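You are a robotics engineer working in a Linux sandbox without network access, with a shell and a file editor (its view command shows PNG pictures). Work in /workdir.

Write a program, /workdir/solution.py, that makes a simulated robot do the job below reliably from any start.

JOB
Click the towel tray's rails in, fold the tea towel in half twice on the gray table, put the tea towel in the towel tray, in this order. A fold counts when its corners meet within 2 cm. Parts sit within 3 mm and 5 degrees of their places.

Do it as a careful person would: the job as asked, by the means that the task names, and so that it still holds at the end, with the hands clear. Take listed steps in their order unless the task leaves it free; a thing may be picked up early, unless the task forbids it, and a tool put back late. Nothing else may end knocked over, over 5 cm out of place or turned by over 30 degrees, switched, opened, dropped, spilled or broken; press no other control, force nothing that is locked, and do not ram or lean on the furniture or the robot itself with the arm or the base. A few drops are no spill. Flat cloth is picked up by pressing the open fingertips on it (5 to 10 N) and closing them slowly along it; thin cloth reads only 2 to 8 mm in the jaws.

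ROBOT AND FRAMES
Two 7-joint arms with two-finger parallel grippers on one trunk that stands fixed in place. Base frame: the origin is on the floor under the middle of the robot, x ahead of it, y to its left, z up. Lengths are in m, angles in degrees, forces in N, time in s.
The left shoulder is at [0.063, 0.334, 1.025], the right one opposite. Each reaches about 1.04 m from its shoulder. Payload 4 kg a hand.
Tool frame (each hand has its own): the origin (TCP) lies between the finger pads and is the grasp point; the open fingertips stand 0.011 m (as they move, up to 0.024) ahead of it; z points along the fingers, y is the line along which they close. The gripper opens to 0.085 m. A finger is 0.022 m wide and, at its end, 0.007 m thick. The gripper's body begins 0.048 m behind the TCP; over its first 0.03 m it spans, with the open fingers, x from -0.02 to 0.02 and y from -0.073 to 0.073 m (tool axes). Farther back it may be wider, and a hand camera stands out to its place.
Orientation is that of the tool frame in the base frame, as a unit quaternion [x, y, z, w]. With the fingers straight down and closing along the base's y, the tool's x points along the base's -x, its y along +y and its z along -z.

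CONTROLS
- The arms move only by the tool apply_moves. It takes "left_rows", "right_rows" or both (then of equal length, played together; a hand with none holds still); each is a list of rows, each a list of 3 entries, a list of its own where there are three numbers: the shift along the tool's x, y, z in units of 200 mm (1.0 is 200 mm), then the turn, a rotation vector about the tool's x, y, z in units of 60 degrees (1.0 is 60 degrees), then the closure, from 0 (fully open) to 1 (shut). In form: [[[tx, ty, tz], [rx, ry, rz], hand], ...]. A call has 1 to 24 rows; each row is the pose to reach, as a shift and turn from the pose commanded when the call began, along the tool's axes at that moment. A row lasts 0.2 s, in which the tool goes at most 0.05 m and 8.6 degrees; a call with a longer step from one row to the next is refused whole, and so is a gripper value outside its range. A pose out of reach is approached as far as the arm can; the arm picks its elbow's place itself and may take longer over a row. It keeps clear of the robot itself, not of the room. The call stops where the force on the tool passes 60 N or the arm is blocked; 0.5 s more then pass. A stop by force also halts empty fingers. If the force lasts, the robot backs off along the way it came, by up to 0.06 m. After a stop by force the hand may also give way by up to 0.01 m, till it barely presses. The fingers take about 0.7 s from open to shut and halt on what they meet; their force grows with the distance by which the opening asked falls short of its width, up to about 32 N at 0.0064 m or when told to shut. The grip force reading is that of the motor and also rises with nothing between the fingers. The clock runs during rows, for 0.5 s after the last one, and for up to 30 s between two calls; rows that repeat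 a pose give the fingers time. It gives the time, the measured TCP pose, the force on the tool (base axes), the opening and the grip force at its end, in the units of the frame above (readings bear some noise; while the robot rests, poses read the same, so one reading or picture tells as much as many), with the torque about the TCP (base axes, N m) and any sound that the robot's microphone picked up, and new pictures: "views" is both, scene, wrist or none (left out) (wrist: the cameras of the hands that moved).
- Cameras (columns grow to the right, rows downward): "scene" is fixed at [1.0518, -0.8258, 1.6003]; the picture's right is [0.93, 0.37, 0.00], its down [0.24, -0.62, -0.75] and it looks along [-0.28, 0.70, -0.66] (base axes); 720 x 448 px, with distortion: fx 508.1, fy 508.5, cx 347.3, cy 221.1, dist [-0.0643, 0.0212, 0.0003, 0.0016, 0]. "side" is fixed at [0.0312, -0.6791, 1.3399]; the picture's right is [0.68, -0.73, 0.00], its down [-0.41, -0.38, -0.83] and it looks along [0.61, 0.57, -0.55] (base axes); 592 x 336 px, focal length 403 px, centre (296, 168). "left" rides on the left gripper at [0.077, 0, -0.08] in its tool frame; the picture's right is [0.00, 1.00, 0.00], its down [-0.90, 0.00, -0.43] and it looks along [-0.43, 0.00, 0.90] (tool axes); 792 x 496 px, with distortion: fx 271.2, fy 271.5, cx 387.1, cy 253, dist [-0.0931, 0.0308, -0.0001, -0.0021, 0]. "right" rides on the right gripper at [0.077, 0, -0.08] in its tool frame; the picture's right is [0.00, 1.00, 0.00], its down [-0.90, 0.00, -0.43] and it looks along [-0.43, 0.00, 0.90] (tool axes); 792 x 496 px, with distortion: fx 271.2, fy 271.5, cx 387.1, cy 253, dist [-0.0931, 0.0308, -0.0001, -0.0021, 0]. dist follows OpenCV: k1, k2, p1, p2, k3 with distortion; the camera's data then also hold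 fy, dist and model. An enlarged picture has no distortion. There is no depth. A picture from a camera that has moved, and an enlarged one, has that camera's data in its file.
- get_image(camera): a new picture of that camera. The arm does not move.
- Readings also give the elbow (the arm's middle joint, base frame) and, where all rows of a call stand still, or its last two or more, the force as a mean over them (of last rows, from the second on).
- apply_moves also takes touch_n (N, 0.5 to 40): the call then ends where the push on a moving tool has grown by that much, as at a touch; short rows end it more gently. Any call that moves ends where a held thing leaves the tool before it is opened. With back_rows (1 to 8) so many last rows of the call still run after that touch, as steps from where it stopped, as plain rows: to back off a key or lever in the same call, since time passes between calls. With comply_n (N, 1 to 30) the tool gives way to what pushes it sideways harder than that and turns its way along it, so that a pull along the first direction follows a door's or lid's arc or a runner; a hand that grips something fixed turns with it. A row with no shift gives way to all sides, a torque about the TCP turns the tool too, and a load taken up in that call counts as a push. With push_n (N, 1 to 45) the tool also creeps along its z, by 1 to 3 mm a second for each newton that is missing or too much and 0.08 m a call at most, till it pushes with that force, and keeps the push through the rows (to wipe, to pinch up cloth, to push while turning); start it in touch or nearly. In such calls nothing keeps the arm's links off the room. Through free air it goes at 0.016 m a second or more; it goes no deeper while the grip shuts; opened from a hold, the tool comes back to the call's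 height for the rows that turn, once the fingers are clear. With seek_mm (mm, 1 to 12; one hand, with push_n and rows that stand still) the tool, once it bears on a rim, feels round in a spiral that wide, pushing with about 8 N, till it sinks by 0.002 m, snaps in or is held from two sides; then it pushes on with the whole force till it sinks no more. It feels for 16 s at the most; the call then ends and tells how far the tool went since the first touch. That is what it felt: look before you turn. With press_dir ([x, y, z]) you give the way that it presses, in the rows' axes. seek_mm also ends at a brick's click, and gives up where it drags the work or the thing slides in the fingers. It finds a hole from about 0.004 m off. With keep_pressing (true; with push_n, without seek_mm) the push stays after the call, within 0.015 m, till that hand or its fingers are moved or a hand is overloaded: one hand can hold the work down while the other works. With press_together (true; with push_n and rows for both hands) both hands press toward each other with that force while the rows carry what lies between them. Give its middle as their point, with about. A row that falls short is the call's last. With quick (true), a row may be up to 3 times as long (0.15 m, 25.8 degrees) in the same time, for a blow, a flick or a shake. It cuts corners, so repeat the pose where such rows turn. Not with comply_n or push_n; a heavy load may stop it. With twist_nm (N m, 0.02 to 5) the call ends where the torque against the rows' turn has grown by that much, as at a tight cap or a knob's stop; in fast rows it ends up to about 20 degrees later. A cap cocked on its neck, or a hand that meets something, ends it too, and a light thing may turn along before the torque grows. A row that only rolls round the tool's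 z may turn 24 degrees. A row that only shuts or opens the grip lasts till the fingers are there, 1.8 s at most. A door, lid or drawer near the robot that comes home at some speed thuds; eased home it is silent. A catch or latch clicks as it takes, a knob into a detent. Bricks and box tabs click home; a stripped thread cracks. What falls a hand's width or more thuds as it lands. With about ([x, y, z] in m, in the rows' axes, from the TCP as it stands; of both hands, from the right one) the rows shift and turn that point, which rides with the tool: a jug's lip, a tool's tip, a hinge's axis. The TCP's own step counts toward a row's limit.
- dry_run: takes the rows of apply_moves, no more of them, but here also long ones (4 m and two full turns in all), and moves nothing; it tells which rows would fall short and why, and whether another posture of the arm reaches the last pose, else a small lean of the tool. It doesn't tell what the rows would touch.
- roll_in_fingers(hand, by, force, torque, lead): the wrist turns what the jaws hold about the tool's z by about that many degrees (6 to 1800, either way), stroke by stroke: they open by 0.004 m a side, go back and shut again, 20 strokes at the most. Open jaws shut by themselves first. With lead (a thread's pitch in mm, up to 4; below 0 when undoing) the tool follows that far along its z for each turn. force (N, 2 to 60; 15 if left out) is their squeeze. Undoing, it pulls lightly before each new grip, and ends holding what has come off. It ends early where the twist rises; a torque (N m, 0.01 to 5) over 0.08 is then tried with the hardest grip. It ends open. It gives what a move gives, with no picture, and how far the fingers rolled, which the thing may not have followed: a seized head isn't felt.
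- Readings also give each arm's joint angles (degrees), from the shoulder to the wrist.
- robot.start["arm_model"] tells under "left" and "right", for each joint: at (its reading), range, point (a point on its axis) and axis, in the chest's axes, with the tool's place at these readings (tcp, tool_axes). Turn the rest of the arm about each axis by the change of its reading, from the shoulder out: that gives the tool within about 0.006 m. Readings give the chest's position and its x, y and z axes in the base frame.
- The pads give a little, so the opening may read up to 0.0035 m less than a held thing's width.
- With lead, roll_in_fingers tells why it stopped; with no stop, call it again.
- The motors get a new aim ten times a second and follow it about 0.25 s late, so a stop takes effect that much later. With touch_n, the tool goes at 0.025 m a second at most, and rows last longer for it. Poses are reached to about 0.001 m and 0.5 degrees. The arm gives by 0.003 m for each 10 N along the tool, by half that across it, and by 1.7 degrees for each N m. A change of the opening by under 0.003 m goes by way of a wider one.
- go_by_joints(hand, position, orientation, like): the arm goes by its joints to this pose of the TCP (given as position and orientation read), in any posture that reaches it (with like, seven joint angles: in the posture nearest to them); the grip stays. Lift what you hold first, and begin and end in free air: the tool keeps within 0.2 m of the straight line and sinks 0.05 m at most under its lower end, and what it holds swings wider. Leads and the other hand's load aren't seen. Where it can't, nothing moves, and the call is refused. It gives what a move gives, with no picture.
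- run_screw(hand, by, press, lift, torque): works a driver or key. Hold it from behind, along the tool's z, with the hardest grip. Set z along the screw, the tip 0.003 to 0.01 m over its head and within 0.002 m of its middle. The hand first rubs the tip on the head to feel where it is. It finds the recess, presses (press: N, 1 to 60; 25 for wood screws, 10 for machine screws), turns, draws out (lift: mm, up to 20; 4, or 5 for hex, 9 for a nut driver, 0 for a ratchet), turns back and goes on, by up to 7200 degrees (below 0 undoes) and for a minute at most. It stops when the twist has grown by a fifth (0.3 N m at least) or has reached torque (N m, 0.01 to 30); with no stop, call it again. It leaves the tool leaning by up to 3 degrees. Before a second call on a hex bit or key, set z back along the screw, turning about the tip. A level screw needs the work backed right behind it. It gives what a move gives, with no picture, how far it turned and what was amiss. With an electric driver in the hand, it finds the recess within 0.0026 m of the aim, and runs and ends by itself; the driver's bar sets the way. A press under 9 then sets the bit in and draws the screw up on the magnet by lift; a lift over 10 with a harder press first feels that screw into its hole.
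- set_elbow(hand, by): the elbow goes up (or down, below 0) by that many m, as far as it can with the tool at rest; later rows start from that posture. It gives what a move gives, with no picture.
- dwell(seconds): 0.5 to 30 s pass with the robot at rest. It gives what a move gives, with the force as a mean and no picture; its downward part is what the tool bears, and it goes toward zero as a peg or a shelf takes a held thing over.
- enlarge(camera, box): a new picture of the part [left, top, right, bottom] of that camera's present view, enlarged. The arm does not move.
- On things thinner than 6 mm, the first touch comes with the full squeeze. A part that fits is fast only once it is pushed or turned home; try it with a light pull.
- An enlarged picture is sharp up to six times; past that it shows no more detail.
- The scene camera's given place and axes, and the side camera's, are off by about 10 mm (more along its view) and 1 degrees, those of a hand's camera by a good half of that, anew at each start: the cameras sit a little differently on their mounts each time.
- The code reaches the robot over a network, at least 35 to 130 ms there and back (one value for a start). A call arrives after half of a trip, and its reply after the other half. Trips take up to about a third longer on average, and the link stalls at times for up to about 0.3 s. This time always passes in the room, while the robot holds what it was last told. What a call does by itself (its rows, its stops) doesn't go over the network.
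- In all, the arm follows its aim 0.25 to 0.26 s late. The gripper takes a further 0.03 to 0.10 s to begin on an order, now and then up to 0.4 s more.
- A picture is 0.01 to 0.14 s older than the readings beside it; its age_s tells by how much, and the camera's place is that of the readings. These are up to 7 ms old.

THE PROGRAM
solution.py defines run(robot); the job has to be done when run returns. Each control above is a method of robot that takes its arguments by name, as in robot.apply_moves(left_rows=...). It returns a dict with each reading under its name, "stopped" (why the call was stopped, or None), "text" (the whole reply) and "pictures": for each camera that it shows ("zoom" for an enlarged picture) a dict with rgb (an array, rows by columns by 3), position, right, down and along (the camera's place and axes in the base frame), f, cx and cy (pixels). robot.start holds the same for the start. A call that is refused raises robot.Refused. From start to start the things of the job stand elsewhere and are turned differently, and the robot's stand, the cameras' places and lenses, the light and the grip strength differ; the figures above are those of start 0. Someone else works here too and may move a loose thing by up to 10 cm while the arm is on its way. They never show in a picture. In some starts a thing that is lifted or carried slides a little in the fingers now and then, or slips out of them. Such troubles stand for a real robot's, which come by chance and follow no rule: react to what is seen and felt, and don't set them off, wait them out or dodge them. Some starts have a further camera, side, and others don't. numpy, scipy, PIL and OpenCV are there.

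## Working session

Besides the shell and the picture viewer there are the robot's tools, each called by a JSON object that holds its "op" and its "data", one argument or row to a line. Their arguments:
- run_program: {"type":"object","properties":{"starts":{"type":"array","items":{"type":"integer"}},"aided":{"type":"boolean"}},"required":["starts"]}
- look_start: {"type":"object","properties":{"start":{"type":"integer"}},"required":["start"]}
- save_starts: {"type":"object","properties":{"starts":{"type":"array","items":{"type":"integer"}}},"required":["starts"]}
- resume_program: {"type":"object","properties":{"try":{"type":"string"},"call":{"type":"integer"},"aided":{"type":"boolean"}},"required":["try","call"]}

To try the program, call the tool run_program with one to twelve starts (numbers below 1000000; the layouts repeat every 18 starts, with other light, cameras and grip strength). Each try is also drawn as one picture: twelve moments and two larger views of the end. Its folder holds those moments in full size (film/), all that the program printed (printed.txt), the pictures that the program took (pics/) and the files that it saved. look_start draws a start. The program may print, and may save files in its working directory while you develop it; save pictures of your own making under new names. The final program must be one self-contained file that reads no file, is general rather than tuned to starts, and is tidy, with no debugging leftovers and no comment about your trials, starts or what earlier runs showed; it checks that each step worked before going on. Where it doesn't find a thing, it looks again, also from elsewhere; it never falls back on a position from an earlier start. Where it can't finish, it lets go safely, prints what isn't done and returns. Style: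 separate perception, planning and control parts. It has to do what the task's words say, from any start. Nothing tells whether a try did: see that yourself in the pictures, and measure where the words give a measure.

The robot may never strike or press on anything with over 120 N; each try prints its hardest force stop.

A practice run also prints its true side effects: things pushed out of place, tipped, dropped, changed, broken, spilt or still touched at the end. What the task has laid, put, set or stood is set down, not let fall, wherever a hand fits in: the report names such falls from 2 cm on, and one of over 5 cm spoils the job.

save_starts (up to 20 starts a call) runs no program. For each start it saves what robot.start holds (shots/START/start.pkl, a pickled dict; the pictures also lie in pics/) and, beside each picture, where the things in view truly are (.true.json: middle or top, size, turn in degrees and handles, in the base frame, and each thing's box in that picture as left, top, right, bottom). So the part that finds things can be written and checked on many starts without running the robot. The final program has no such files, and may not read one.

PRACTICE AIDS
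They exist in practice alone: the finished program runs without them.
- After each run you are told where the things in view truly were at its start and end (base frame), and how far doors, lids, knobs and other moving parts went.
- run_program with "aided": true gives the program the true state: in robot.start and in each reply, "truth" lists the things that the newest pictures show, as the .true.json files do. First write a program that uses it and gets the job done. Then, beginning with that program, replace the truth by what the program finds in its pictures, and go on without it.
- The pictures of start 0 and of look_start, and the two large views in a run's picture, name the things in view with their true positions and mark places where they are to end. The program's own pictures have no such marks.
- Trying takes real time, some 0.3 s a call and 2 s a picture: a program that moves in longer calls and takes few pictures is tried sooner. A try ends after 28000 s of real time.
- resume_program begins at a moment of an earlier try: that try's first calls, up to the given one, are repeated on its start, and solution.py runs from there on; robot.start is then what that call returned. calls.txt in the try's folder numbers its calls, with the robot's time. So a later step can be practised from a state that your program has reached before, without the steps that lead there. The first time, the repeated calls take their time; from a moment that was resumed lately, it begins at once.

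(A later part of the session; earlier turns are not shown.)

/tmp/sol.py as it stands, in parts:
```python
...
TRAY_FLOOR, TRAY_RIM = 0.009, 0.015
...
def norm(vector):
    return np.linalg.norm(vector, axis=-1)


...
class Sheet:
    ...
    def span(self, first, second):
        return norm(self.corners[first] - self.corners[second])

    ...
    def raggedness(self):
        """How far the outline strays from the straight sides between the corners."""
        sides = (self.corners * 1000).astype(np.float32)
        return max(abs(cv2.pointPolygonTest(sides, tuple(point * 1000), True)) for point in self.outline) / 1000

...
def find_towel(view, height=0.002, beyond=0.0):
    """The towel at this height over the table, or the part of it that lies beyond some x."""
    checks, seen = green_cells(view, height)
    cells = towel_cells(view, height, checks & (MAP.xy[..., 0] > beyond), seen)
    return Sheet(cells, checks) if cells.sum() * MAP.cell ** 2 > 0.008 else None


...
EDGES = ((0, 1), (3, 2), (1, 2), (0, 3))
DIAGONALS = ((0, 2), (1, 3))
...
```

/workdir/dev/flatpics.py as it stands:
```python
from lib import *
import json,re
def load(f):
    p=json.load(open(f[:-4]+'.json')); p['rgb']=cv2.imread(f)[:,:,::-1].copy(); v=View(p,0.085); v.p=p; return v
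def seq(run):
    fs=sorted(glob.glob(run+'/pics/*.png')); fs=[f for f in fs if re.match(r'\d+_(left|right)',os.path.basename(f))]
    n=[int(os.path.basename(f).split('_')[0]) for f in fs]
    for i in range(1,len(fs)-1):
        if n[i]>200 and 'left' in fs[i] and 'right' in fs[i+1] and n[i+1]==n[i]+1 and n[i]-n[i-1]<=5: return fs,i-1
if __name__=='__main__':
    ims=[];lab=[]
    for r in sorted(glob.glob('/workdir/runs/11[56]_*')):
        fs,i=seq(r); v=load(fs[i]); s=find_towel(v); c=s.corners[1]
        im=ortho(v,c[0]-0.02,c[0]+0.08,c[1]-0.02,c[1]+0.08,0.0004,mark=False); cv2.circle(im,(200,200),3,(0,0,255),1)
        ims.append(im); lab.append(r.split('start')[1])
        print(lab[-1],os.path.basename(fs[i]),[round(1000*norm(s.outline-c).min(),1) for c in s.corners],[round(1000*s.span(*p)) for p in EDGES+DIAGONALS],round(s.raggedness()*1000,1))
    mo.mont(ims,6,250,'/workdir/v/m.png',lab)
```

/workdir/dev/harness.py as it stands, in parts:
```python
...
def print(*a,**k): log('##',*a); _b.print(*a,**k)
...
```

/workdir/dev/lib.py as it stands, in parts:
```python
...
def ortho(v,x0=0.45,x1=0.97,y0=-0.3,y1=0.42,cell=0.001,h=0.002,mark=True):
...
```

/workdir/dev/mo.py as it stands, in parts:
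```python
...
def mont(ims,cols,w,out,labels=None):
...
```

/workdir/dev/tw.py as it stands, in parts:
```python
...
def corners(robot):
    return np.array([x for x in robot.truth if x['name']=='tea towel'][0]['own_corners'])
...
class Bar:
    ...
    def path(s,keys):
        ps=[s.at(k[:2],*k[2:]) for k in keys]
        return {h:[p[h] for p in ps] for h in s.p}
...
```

{"op": "run_program", "data": {
  "starts": [3006,3007,3008,3010,3012,3014,3017,3019,3021,3023]
}}

```text
start 3006: the program ran to its end; ended at 823 s after 381 calls; force stops 0; side effects: none; picture: runs/117_start3006/film.png
truly, at the start (base frame, m): long rail middle [0.654, 0.44, 0.757], turned 83.0 degrees; long rail middle [0.771, 0.302, 0.757], turned -82.0 degrees; short rail middle [0.769, 0.366, 0.757], turned 4.0 degrees; short rail middle [0.687, -0.14, 0.757], turned 24.0 degrees; tea towel middle [0.777, 0.104, 0.758], its own corners [[0.686, 0.204, 0.741], [0.706, 0.049, 0.741], [0.901, 0.025, 0.742], [0.873, 0.233, 0.742]], 23% lying open; gray table top [0.845, 0.025, 0.74], turned -90.0 degrees; towel tray top [0.71, -0.35, 0.749], turned -90.0 degrees; door lever middle [0.339, 0.622, 1.021], turned to -0.0 degrees (shut 0.0, open 40.0); towel tray middle [0.71, -0.35, 0.747], turned -90.0 degrees
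truly, at the end (base frame, m): long rail middle [0.709, -0.227, 0.766], turned -90.0 degrees; long rail middle [0.711, -0.477, 0.766], turned 90.0 degrees; short rail middle [0.86, -0.35, 0.766], turned 90.0 degrees; short rail middle [0.56, -0.353, 0.766], turned 91.0 degrees; tea towel middle [0.714, -0.346, 0.752], its own corners [[0.597, -0.269, 0.755], [0.598, -0.274, 0.752], [0.598, -0.27, 0.75], [0.598, -0.272, 0.757]], 25% lying open; gray table top [0.845, 0.025, 0.74], turned -90.0 degrees; towel tray top [0.71, -0.352, 0.749], turned -90.0 degrees; towel tray middle [0.71, -0.352, 0.747], turned -90.0 degrees; door lever middle [0.339, 0.622, 1.021], turned to -0.0 degrees (shut 0.0, open 40.0)
truly, parts that move: door lever turns from 0 (shut) to 40 (open) degrees: -0 at the start, -0 to -0 on the way, -0 at the end
Done: the rails are clicked in and the towel lies in the tray, folded twice.

start 3007: the program ran to its end; ended at 873 s after 395 calls; force stops 0; side effects: none; picture: runs/117_start3007/film.png
truly, at the start (base frame, m): long rail middle [0.679, 0.36, 0.757], turned -79.0 degrees; long rail middle [0.746, 0.425, 0.757], turned 91.0 degrees; short rail middle [0.714, 0.175, 0.757], turned -15.0 degrees; short rail middle [0.766, -0.222, 0.757], turned 22.0 degrees; tea towel middle [0.777, 0.004, 0.758], its own corners [[0.686, 0.104, 0.741], [0.706, -0.051, 0.741], [0.901, -0.075, 0.742], [0.873, 0.133, 0.742]], 23% lying open; gray table top [0.845, -0.075, 0.74], turned -90.0 degrees; towel tray top [0.71, -0.45, 0.749], turned -90.0 degrees; door lever middle [0.339, 0.522, 1.021], turned to -0.0 degrees (shut 0.0, open 40.0); towel tray middle [0.71, -0.45, 0.747], turned -90.0 degrees
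truly, at the end (base frame, m): long rail middle [0.708, -0.575, 0.766], turned 90.0 degrees; long rail middle [0.71, -0.325, 0.766], turned 89.0 degrees; short rail middle [0.859, -0.451, 0.766], turned -91.0 degrees; short rail middle [0.559, -0.448, 0.766], turned 90.0 degrees; tea towel middle [0.719, -0.45, 0.752], its own corners [[0.597, -0.384, 0.756], [0.602, -0.37, 0.752], [0.601, -0.368, 0.75], [0.6, -0.388, 0.757]], 26% lying open; gray table top [0.845, -0.075, 0.74], turned -90.0 degrees; towel tray top [0.709, -0.45, 0.749], turned -91.0 degrees; door lever middle [0.339, 0.522, 1.021], turned to -0.0 degrees (shut 0.0, open 40.0); towel tray middle [0.709, -0.45, 0.747], turned -91.0 degrees
truly, parts that move: door lever turns from 0 (shut) to 40 (open) degrees: -0 at the start, -0 to -0 on the way, -0 at the end
Not done: the rails are in, but the towel does not lie folded twice in the tray (its outline is uneven, so its corners may not meet).

start 3008: the program ran to its end; ended at 1655 s after 853 calls; force stops 0; side effects: none; picture: runs/117_start3008/film.png
truly, at the start (base frame, m): long rail middle [0.68, 0.41, 0.757], turned -96.0 degrees; long rail middle [0.699, 0.221, 0.757], turned -91.0 degrees; short rail middle [0.692, 0.325, 0.757], turned -10.0 degrees; short rail middle [0.707, -0.215, 0.757], turned -22.0 degrees; tea towel middle [0.777, 0.004, 0.758], its own corners [[0.686, 0.104, 0.741], [0.706, -0.051, 0.741], [0.901, -0.075, 0.742], [0.873, 0.133, 0.742]], 23% lying open; gray table top [0.845, -0.075, 0.74], turned -90.0 degrees; towel tray top [0.71, -0.45, 0.749], turned -90.0 degrees; towel tray middle [0.71, -0.45, 0.747], turned -90.0 degrees; door lever middle [0.339, 0.522, 1.021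], turned to -0.0 degrees (shut 0.0, open 40.0)
truly, at the end (base frame, m): long rail middle [0.708, -0.325, 0.766], turned -90.0 degrees; long rail middle [0.709, -0.575, 0.766], turned 90.0 degrees; short rail middle [0.859, -0.45, 0.766], turned -90.0 degrees; short rail middle [0.559, -0.451, 0.766], turned -90.0 degrees; tea towel middle [0.713, -0.445, 0.752], its own corners [[0.597, -0.368, 0.756], [0.596, -0.371, 0.752], [0.595, -0.371, 0.75], [0.599, -0.371, 0.757]], 25% lying open; gray table top [0.845, -0.075, 0.74], turned -90.0 degrees; towel tray top [0.709, -0.45, 0.749], turned -90.0 degrees; door lever middle [0.339, 0.522, 1.021], turned to -0.0 degrees (shut 0.0, open 40.0); towel tray middle [0.709, -0.45, 0.747], turned -90.0 degrees
truly, parts that move: door lever turns from 0 (shut) to 40 (open) degrees: -0 at the start, -0 to -0 on the way, -0 at the end
Rails: stopped in row 15 (right hand): the held thing left the tool; the commanded pose is now the measured one; looking again.
Rails: stopped in row 11 (right hand): the held thing left the tool; the commanded pose is now the measured one; looking again.
Rails: stopped in row 11 (right hand): the held thing left the tool; the commanded pose is now the measured one; looking again.
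Rails: a rail went in without a click, and is being turned over; looking again.
Rails: stopped in row 7 (right hand): the held thing left the tool; the commanded pose is now the measured one; looking again.
Rails: a rail is not where it was seen; looking again.
Rails: a rail went in without a click, and is being turned over; looking again.
Rails: stopped in row 8 (right hand): the held thing left the tool; the commanded pose is now the measured one; looking again.
Done: the rails are clicked in and the towel lies in the tray, folded twice.

start 3010: the program ran to its end; ended at 843 s after 387 calls; force stops 0; side effects: none; picture: runs/117_start3010/film.png
truly, at the start (base frame, m): long rail middle [0.662, 0.304, 0.757], turned 90.0 degrees; long rail middle [0.663, 0.438, 0.757], turned -64.0 degrees; short rail middle [0.65, 0.546, 0.757], turned -9.0 degrees; short rail middle [0.636, -0.14, 0.757], turned -147.0 degrees; tea towel middle [0.777, 0.104, 0.758], its own corners [[0.686, 0.204, 0.741], [0.706, 0.049, 0.741], [0.901, 0.025, 0.742], [0.873, 0.233, 0.742]], 23% lying open; gray table top [0.845, 0.025, 0.74], turned -90.0 degrees; towel tray top [0.71, -0.35, 0.749], turned -90.0 degrees; door lever middle [0.339, 0.622, 1.021], turned to -0.0 degrees (shut 0.0, open 40.0)
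truly, at the end (base frame, m): long rail middle [0.708, -0.475, 0.766], turned -90.0 degrees; long rail middle [0.708, -0.225, 0.766], turned 90.0 degrees; short rail middle [0.858, -0.35, 0.766], turned -90.0 degrees; short rail middle [0.558, -0.35, 0.766], turned -90.0 degrees; tea towel middle [0.709, -0.346, 0.752], its own corners [[0.589, -0.27, 0.754], [0.595, -0.271, 0.751], [0.596, -0.268, 0.75], [0.593, -0.272, 0.757]], 26% lying open; gray table top [0.845, 0.025, 0.74], turned -90.0 degrees; towel tray top [0.708, -0.35, 0.749], turned -90.0 degrees; towel tray middle [0.708, -0.35, 0.747], turned -90.0 degrees; door lever middle [0.339, 0.622, 1.021], turned to -0.0 degrees (shut 0.0, open 40.0)
truly, parts that move: door lever turns from 0 (shut) to 40 (open) degrees: -0 at the start, -0 to -0 on the way, -0 at the end
Done: the rails are clicked in and the towel lies in the tray, folded twice.

start 3012: the program ran to its end; ended at 832 s after 376 calls; force stops 0; side effects: none; picture: runs/117_start3012/film.png
truly, at the start (base frame, m): long rail middle [0.741, 0.465, 0.757], turned -94.0 degrees; long rail middle [0.693, 0.347, 0.757], turned -94.0 degrees; short rail middle [0.657, 0.509, 0.757], turned -177.0 degrees; short rail middle [0.714, -0.13, 0.757], turned 175.0 degrees; tea towel middle [0.745, 0.076, 0.759], its own corners [[0.638, 0.166, 0.741], [0.664, 0.018, 0.741], [0.866, -0.026, 0.741], [0.804, 0.213, 0.741]], 24% lying open; gray table top [0.845, 0.025, 0.74], turned -90.0 degrees; towel tray top [0.71, -0.35, 0.749], turned -90.0 degrees; towel tray middle [0.71, -0.35, 0.747], turned -90.0 degrees; door lever middle [0.339, 0.622, 1.021], turned to -0.0 degrees (shut 0.0, open 40.0)
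truly, at the end (base frame, m): long rail middle [0.709, -0.226, 0.766], turned -90.0 degrees; long rail middle [0.708, -0.476, 0.766], turned -90.0 degrees; short rail middle [0.858, -0.351, 0.766], turned -90.0 degrees; short rail middle [0.558, -0.351, 0.766], turned 90.0 degrees; tea towel middle [0.711, -0.349, 0.752], its own corners [[0.594, -0.271, 0.753], [0.595, -0.274, 0.751], [0.596, -0.272, 0.75], [0.596, -0.274, 0.755]], 25% lying open; gray table top [0.845, 0.025, 0.74], turned -90.0 degrees; towel tray top [0.708, -0.351, 0.749], turned -90.0 degrees; towel tray middle [0.708, -0.351, 0.747], turned -90.0 degrees; door lever middle [0.339, 0.622, 1.021], turned to -0.0 degrees (shut 0.0, open 40.0)
truly, parts that move: door lever turns from 0 (shut) to 40 (open) degrees: -0 at the start, -0 to -0 on the way, -0 at the end
Done: the rails are clicked in and the towel lies in the tray, folded twice.

start 3014: the program ran to its end; ended at 818 s after 386 calls; force stops 0; side effects: none; picture: runs/117_start3014/film.png
truly, at the start (base frame, m): long rail middle [0.657, 0.399, 0.757], turned -96.0 degrees; long rail middle [0.731, 0.301, 0.757], turned 77.0 degrees; short rail middle [0.729, 0.208, 0.757], turned -171.0 degrees; short rail middle [0.74, -0.211, 0.757], turned 157.0 degrees; tea towel middle [0.777, 0.004, 0.758], its own corners [[0.686, 0.104, 0.741], [0.706, -0.051, 0.741], [0.901, -0.075, 0.742], [0.873, 0.133, 0.742]], 23% lying open; gray table top [0.845, -0.075, 0.74], turned -90.0 degrees; towel tray top [0.71, -0.45, 0.749], turned -90.0 degrees; door lever middle [0.339, 0.522, 1.021], turned to -0.0 degrees (shut 0.0, open 40.0); towel tray middle [0.71, -0.45, 0.747], turned -90.0 degrees
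truly, at the end (base frame, m): long rail middle [0.71, -0.325, 0.766], turned -90.0 degrees; long rail middle [0.708, -0.575, 0.766], turned -90.0 degrees; short rail middle [0.859, -0.451, 0.766], turned -90.0 degrees; short rail middle [0.559, -0.45, 0.766], turned 89.0 degrees; tea towel middle [0.712, -0.444, 0.752], its own corners [[0.599, -0.367, 0.755], [0.598, -0.365, 0.752], [0.598, -0.363, 0.75], [0.599, -0.369, 0.757]], 26% lying open; gray table top [0.845, -0.075, 0.74], turned -90.0 degrees; towel tray top [0.709, -0.45, 0.749], turned -90.0 degrees; door lever middle [0.339, 0.522, 1.021], turned to -0.0 degrees (shut 0.0, open 40.0); towel tray middle [0.709, -0.45, 0.747], turned -90.0 degrees
truly, parts that move: door lever turns from 0 (shut) to 40 (open) degrees: -0 at the start, -0 to -0 on the way, -0 at the end
Done: the rails are clicked in and the towel lies in the tray, folded twice.

start 3017: the program ran to its end; ended at 809 s after 374 calls; force stops 0; side effects: none; picture: runs/117_start3017/film.png
truly, at the start (base frame, m): long rail middle [0.689, 0.143, 0.757], turned 93.0 degrees; long rail middle [0.761, 0.393, 0.757], turned 75.0 degrees; short rail middle [0.658, 0.256, 0.757], turned -11.0 degrees; short rail middle [0.734, -0.242, 0.757], turned 158.0 degrees; tea towel middle [0.777, 0.004, 0.758], its own corners [[0.686, 0.104, 0.741], [0.706, -0.05, 0.741], [0.901, -0.075, 0.742], [0.873, 0.134, 0.742]], 23% lying open; gray table top [0.845, -0.075, 0.74], turned -90.0 degrees; towel tray top [0.71, -0.45, 0.749], turned -90.0 degrees; door lever middle [0.339, 0.522, 1.021], turned to -0.0 degrees (shut 0.0, open 40.0); towel tray middle [0.71, -0.45, 0.747], turned -90.0 degrees
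truly, at the end (base frame, m): long rail middle [0.709, -0.575, 0.766], turned 90.0 degrees; long rail middle [0.707, -0.325, 0.766], turned 90.0 degrees; short rail middle [0.858, -0.449, 0.766], turned -90.0 degrees; short rail middle [0.558, -0.45, 0.766], turned 90.0 degrees; tea towel middle [0.727, -0.447, 0.752], its own corners [[0.612, -0.37, 0.755], [0.612, -0.368, 0.752], [0.612, -0.367, 0.75], [0.612, -0.371, 0.759]], 25% lying open; gray table top [0.845, -0.075, 0.74], turned -90.0 degrees; towel tray top [0.708, -0.45, 0.749], turned -90.0 degrees; door lever middle [0.339, 0.522, 1.021], turned to -0.0 degrees (shut 0.0, open 40.0); towel tray middle [0.708, -0.45, 0.747], turned -90.0 degrees
truly, parts that move: door lever turns from 0 (shut) to 40 (open) degrees: -0 at the start, -0 to -0 on the way, -0 at the end
Done: the rails are clicked in and the towel lies in the tray, folded twice.

start 3019: the program ran to its end; ended at 811 s after 383 calls; force stops 0; side effects: none; picture: runs/117_start3019/film.png
truly, at the start (base frame, m): long rail middle [0.749, 0.433, 0.757], turned 94.0 degrees; long rail middle [0.739, 0.333, 0.757], turned -87.0 degrees; short rail middle [0.657, 0.383, 0.757], turned 8.0 degrees; short rail middle [0.652, -0.081, 0.757], turned -56.0 degrees; tea towel middle [0.777, 0.104, 0.758], its own corners [[0.686, 0.204, 0.741], [0.706, 0.049, 0.741], [0.901, 0.025, 0.742], [0.873, 0.233, 0.742]], 23% lying open; gray table top [0.845, 0.025, 0.74], turned -90.0 degrees; towel tray top [0.71, -0.35, 0.749], turned -90.0 degrees; towel tray middle [0.71, -0.35, 0.747], turned -90.0 degrees; door lever middle [0.339, 0.622, 1.021], turned to -0.0 degrees (shut 0.0, open 40.0)
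truly, at the end (base frame, m): long rail middle [0.708, -0.225, 0.766], turned -90.0 degrees; long rail middle [0.707, -0.475, 0.766], turned 90.0 degrees; short rail middle [0.858, -0.35, 0.766], turned 90.0 degrees; short rail middle [0.558, -0.349, 0.766], turned -90.0 degrees; tea towel middle [0.71, -0.345, 0.752], its own corners [[0.593, -0.27, 0.756], [0.595, -0.266, 0.751], [0.597, -0.267, 0.75], [0.594, -0.273, 0.757]], 26% lying open; gray table top [0.845, 0.025, 0.74], turned -90.0 degrees; towel tray top [0.708, -0.35, 0.749], turned -90.0 degrees; towel tray middle [0.708, -0.35, 0.747], turned -90.0 degrees; door lever middle [0.339, 0.622, 1.021], turned to -0.0 degrees (shut 0.0, open 40.0)
truly, parts that move: door lever turns from 0 (shut) to 40 (open) degrees: -0 at the start, -0 to -0 on the way, -0 at the end
Done: the rails are clicked in and the towel lies in the tray, folded twice.

start 3021: the program ran to its end; ended at 726 s after 349 calls; force stops 0; side effects: none; picture: runs/117_start3021/film.png
truly, at the start (base frame, m): long rail middle [0.678, 0.438, 0.757], turned 80.0 degrees; long rail middle [0.763, 0.352, 0.757], turned -85.0 degrees; short rail middle [0.656, 0.218, 0.757], turned 156.0 degrees; short rail middle [0.719, -0.182, 0.757], turned 30.0 degrees; tea towel middle [0.797, 0.05, 0.759], its own corners [[0.691, 0.141, 0.741], [0.729, -0.023, 0.741], [0.914, -0.037, 0.741], [0.843, 0.186, 0.741]], 24% lying open; gray table top [0.845, -0.025, 0.74], turned -90.0 degrees; towel tray top [0.71, -0.4, 0.749], turned -90.0 degrees; towel tray middle [0.71, -0.4, 0.747], turned -90.0 degrees; door lever middle [0.339, 0.572, 1.021], turned to -0.0 degrees (shut 0.0, open 40.0)
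truly, at the end (base frame, m): long rail middle [0.71, -0.274, 0.766], turned -90.0 degrees; long rail middle [0.708, -0.524, 0.766], turned 90.0 degrees; short rail middle [0.859, -0.4, 0.766], turned 90.0 degrees; short rail middle [0.559, -0.399, 0.766], turned 90.0 degrees; tea towel middle [0.713, -0.397, 0.752], its own corners [[0.6, -0.319, 0.754], [0.598, -0.32, 0.752], [0.598, -0.316, 0.75], [0.601, -0.321, 0.756]], 25% lying open; gray table top [0.845, -0.025, 0.74], turned -90.0 degrees; towel tray top [0.709, -0.399, 0.749], turned -90.0 degrees; towel tray middle [0.709, -0.399, 0.747], turned -90.0 degrees; door lever middle [0.339, 0.572, 1.021], turned to -0.0 degrees (shut 0.0, open 40.0)
truly, parts that move: door lever turns from 0 (shut) to 40 (open) degrees: -0 at the start, -0 to -0 on the way, -0 at the end
Done: the rails are clicked in and the towel lies in the tray, folded twice.

start 3023: the program ran to its end; ended at 863 s after 397 calls; force stops 0; side effects: none; picture: runs/117_start3023/film.png
truly, at the start (base frame, m): long rail middle [0.663, 0.469, 0.757], turned 77.0 degrees; long rail middle [0.706, 0.255, 0.757], turned -80.0 degrees; short rail middle [0.625, 0.347, 0.757], turned 12.0 degrees; short rail middle [0.724, -0.122, 0.757], turned -156.0 degrees; tea towel middle [0.777, 0.104, 0.758], its own corners [[0.686, 0.204, 0.741], [0.706, 0.049, 0.741], [0.901, 0.025, 0.742], [0.873, 0.233, 0.742]], 23% lying open; gray table top [0.845, 0.025, 0.74], turned -90.0 degrees; towel tray top [0.71, -0.35, 0.749], turned -90.0 degrees; door lever middle [0.339, 0.622, 1.021], turned to -0.0 degrees (shut 0.0, open 40.0)
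truly, at the end (base frame, m): long rail middle [0.707, -0.226, 0.766], turned -89.0 degrees; long rail middle [0.71, -0.476, 0.766], turned 91.0 degrees; short rail middle [0.858, -0.349, 0.766], turned 91.0 degrees; short rail middle [0.558, -0.352, 0.766], turned -90.0 degrees; tea towel middle [0.708, -0.35, 0.752], its own corners [[0.593, -0.272, 0.756], [0.593, -0.273, 0.752], [0.592, -0.271, 0.75], [0.595, -0.275, 0.758]], 26% lying open; gray table top [0.845, 0.025, 0.74], turned -90.0 degrees; towel tray top [0.708, -0.351, 0.749], turned -89.0 degrees; towel tray middle [0.708, -0.351, 0.747], turned -89.0 degrees; door lever middle [0.339, 0.622, 1.021], turned to -0.0 degrees (shut 0.0, open 40.0)
truly, parts that move: door lever turns from 0 (shut) to 40 (open) degrees: -0 at the start, -0 to -0 on the way, -0 at the end
Rails: stopped in row 6 (left hand): the held thing left the tool; the commanded pose is now the measured one; looking again.
Done: the rails are clicked in and the towel lies in the tray, folded twice.
```

```bash
cd /workdir; python3 - <<'E'
import numpy as np
D={3006:[[0.597,-0.269,0.755],[0.598,-0.274,0.752],[0.598,-0.27,0.75],[0.598,-0.272,0.757]],
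3007:[[0.597,-0.384,0.756],[0.602,-0.37,0.752],[0.601,-0.368,0.75],[0.6,-0.388,0.757]],
3008:[[0.597,-0.368,0.756],[0.596,-0.371,0.752],[0.595,-0.371,0.75],[0.599,-0.371,0.757]],
3010:[[0.589,-0.27,0.754],[0.595,-0.271,0.751],[0.596,-0.268,0.75],[0.593,-0.272,0.757]],
3012:[[0.594,-0.271,0.753],[0.595,-0.274,0.751],[0.596,-0.272,0.75],[0.596,-0.274,0.755]],
3014:[[0.599,-0.367,0.755],[0.598,-0.365,0.752],[0.598,-0.363,0.75],[0.599,-0.369,0.757]],
3017:[[0.612,-0.37,0.755],[0.612,-0.368,0.752],[0.612,-0.367,0.75],[0.612,-0.371,0.759]],
3019:[[0.593,-0.27,0.756],[0.595,-0.266,0.751],[0.597,-0.267,0.75],[0.594,-0.273,0.757]],
3021:[[0.6,-0.319,0.754],[0.598,-0.32,0.752],[0.598,-0.316,0.75],[0.601,-0.321,0.756]],
3023:[[0.593,-0.272,0.756],[0.593,-0.273,0.752],[0.592,-0.271,0.75],[0.595,-0.275,0.758]]}
for k,c in D.items():
    c=np.array(c); print(k,round(1000*np.linalg.norm(c[:,None]-c,axis=2).max(),1))
E
cat > dev/fp6.py <<'E'
from flatpics import *
ims=[];lab=[]
for n in ('117_start3007','117_start3014'):
    fs,i=seq('/workdir/runs/'+n)
    for f in fs[i+3:]:
        v=load(f); last=f==fs[-1]; s=find_towel(v,TRAY_FLOOR+0.004 if last else 0.002); print(n,os.path.basename(f),s.corners.round(3).tolist(),[round(1000*s.span(*p)) for p in EDGES+DIAGONALS],round(s.raggedness()*1000))
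        if n.endswith('3007'):
            ims.append(ortho(v,0.5,0.95,-0.68,-0.23,0.0011,h=TRAY_FLOOR+0.004,mark=False) if last else ortho(v,0.45,1.0,-0.25,0.3,0.00135,mark=False)); lab.append(os.path.basename(f))
mo.mont(ims,4,400,'/workdir/v/m.png',lab)
E
python3 dev/fp6.py
```

```text
3006 7.3
3007 21.2
3008 8.1
3010 8.6
3012 5.4
3014 9.3
3017 9.8
3019 9.7
3021 8.4
3023 9.4
117_start3007 362_left.png [[0.556, 0.271], [0.548, -0.205], [0.719, -0.207], [0.728, 0.267]] [476, 474, 171, 172, 505, 505] 8
117_start3007 372_left.png [[0.48, 0.02], [0.483, -0.156], [0.955, -0.162], [0.951, 0.012]] [175, 175, 472, 471, 509, 497] 6Traceback (most recent call last):
  File "/workdir/dev/fp6.py", line 6, in <module>
    v=load(f); last=f==fs[-1]; s=find_towel(v,TRAY_FLOOR+0.004 if last else 0.002); print(n,os.path.basename(f),s.corners.round(3).tolist(),[round(1000*s.span(*p)) for p in EDGES+DIAGONALS],round(s.raggedness()*1000))
                                                                                                                ^^^^^^^^^
AttributeError: 'NoneType' object has no attribute 'corners'
```

View /workdir/v/m.png

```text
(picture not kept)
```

View /workdir/runs/117_start3008/film.png

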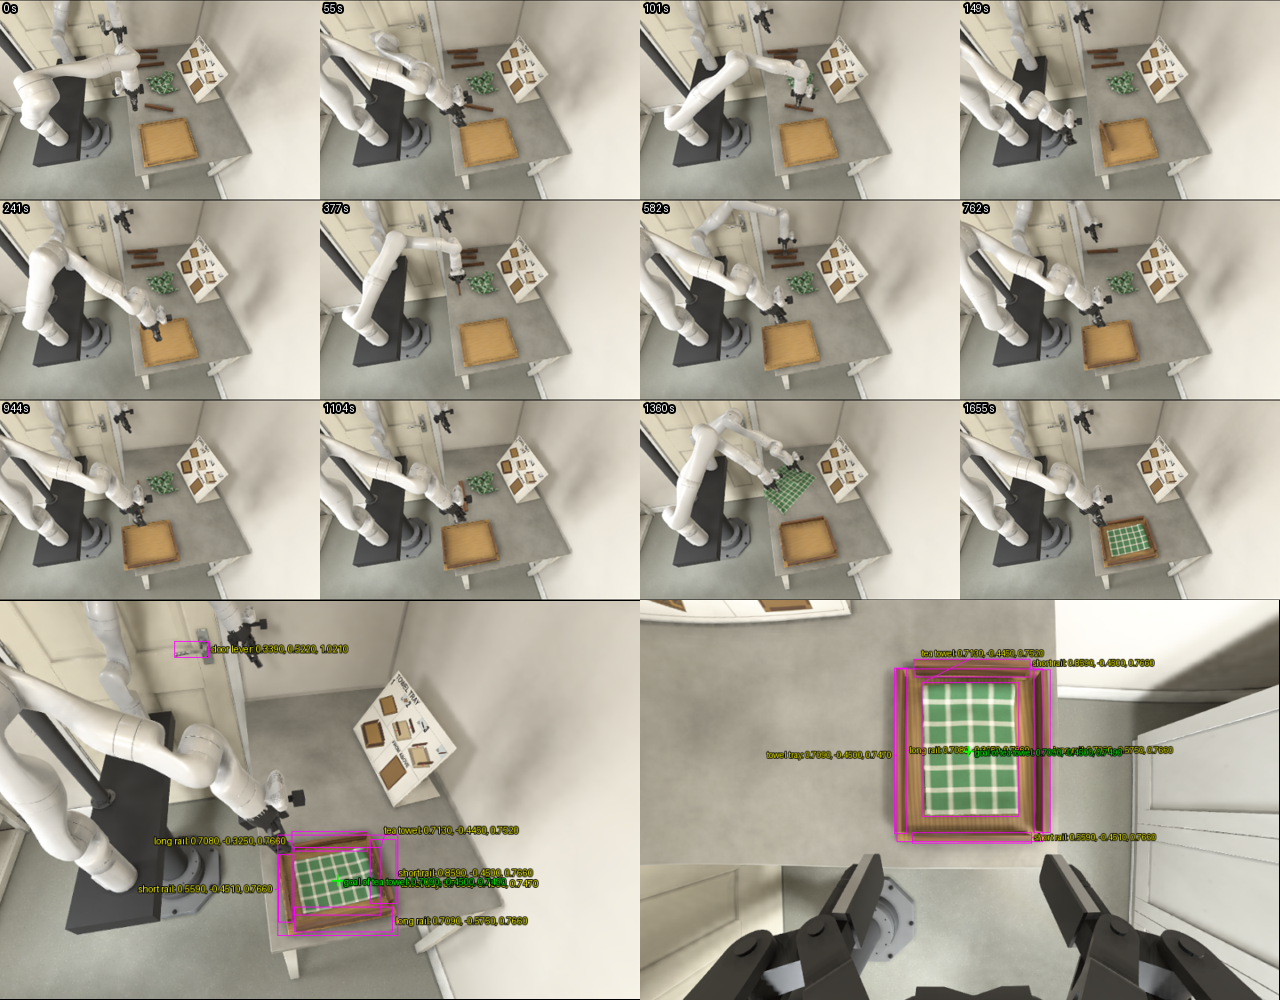

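```bash
cd /workdir; cat > dev/fp6.py <<'E'
from flatpics import *
ims=[];lab=[]
fs,i=seq('/workdir/runs/117_start3007')
for f in fs[i+4:-2]:
    v=load(f); last=f==fs[-3]; s=find_towel(v,TRAY_FLOOR+0.004 if last else 0.002)
    if s: print(os.path.basename(f),s.corners.round(3).tolist(),[round(1000*s.span(*p)) for p in EDGES+DIAGONALS],round(s.raggedness()*1000))
    ims.append(ortho(v,0.5,0.95,-0.68,-0.23,0.0011,h=TRAY_FLOOR+0.004,mark=False) if last else ortho(v,0.45,0.9,-0.22,0.23,0.0011,mark=False)); lab.append(os.path.basename(f))
mo.mont(ims,4,410,'/workdir/v/m.png',lab)
E
python3 dev/fp6.py
```

```text
372_left.png [[0.48, 0.02], [0.483, -0.156], [0.955, -0.162], [0.951, 0.012]] [175, 175, 472, 471, 509, 497] 6
383_right.png [[0.52, 0.216], [0.501, 0.023], [0.61, -0.082], [0.632, 0.031]] [194, 115, 152, 217, 311, 132] 53
394_left.png [[0.537, 0.033], [0.538, -0.144], [0.78, -0.135], [0.781, 0.032]] [177, 167, 242, 244, 295, 300] 9
397_left.png [[0.536, 0.039], [0.537, -0.14], [0.781, -0.136], [0.782, 0.034]] [178, 171, 244, 247, 301, 301] 6
406_left.png [[0.499, 0.172], [0.5, -0.006], [0.745, -0.0], [0.748, 0.17]] [178, 170, 245, 249, 300, 304] 7
441_right.png [[0.598, -0.374], [0.61, -0.549], [0.837, -0.528], [0.83, -0.367]] [175, 162, 228, 232, 285, 285] 6
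```

View /workdir/v/m.png

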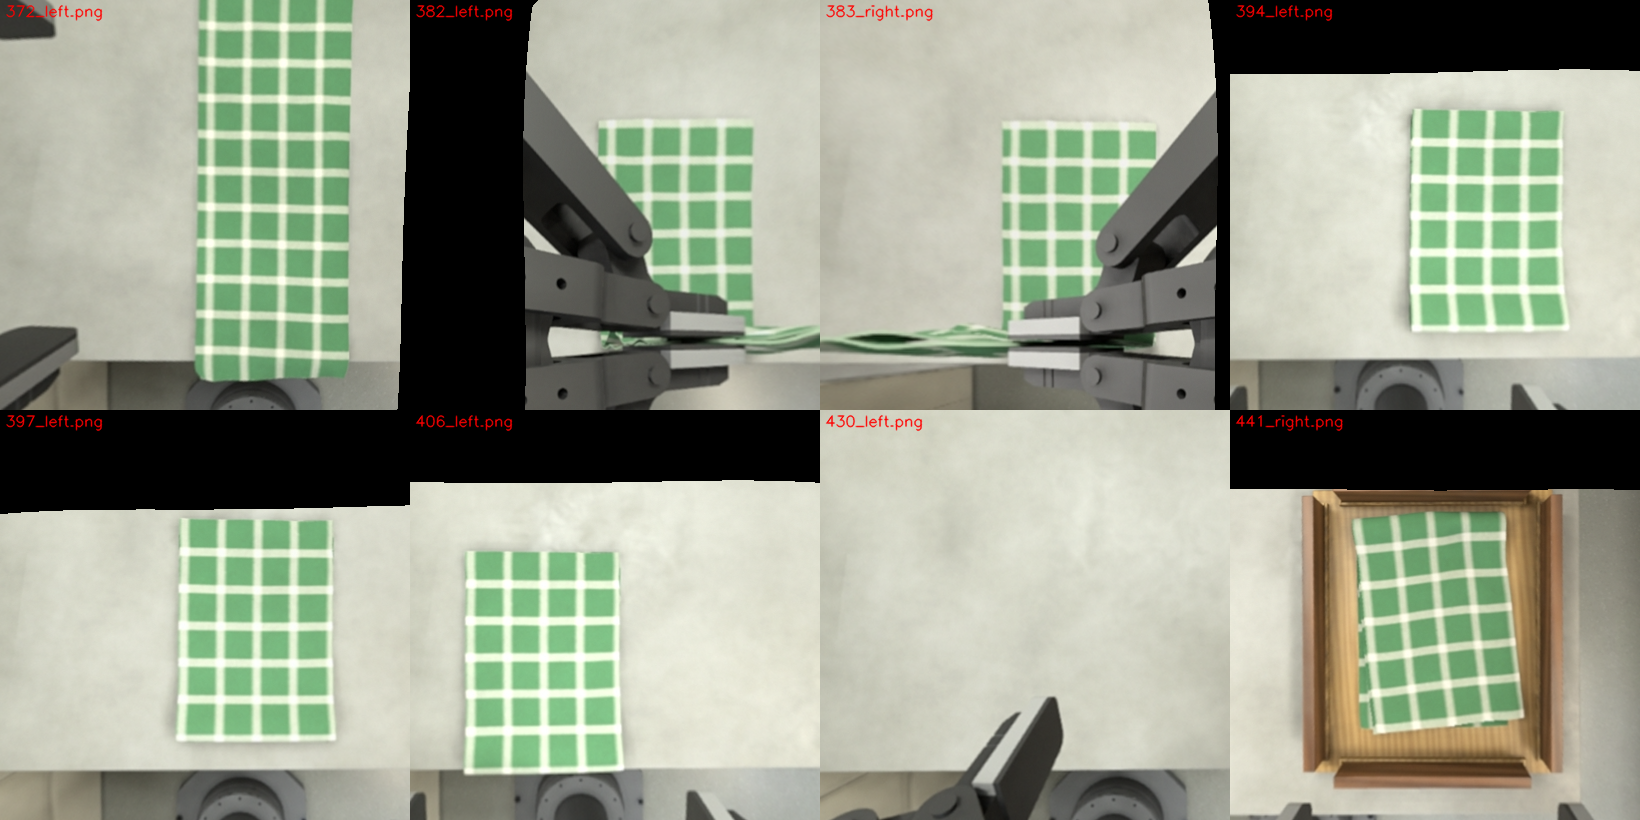

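```bash
cd /workdir; cmp solution.py runs/117_start3006/solution.py && echo same; grep -n -i -E "open\(|pickle|imwrite|imread|truth|debug|TODO|trial|start [0-9]|np\.load|np\.save" solution.py; grep -n "^import\|^from\|print(" solution.py
```

```text
same
2132:    def _drop_open(self, sheet, end):
2144:                self._drop_open(sheet, tried[-1])
7:import itertools
8:from contextlib import suppress
9:from dataclasses import dataclass, replace
11:import cv2
12:import numpy as np
13:from scipy import ndimage
14:from scipy.optimize import least_squares
15:from scipy.spatial.transform import Rotation
1790:                print(f"Rails: {trouble}; looking again.")
2080:                print(f"Towel: {trouble}; looking again.")
2263:        print("Done: the rails are clicked in and the towel lies in the tray, folded twice.")
2265:        print(f"Not done: {left_to_do} ({trouble}).")
```

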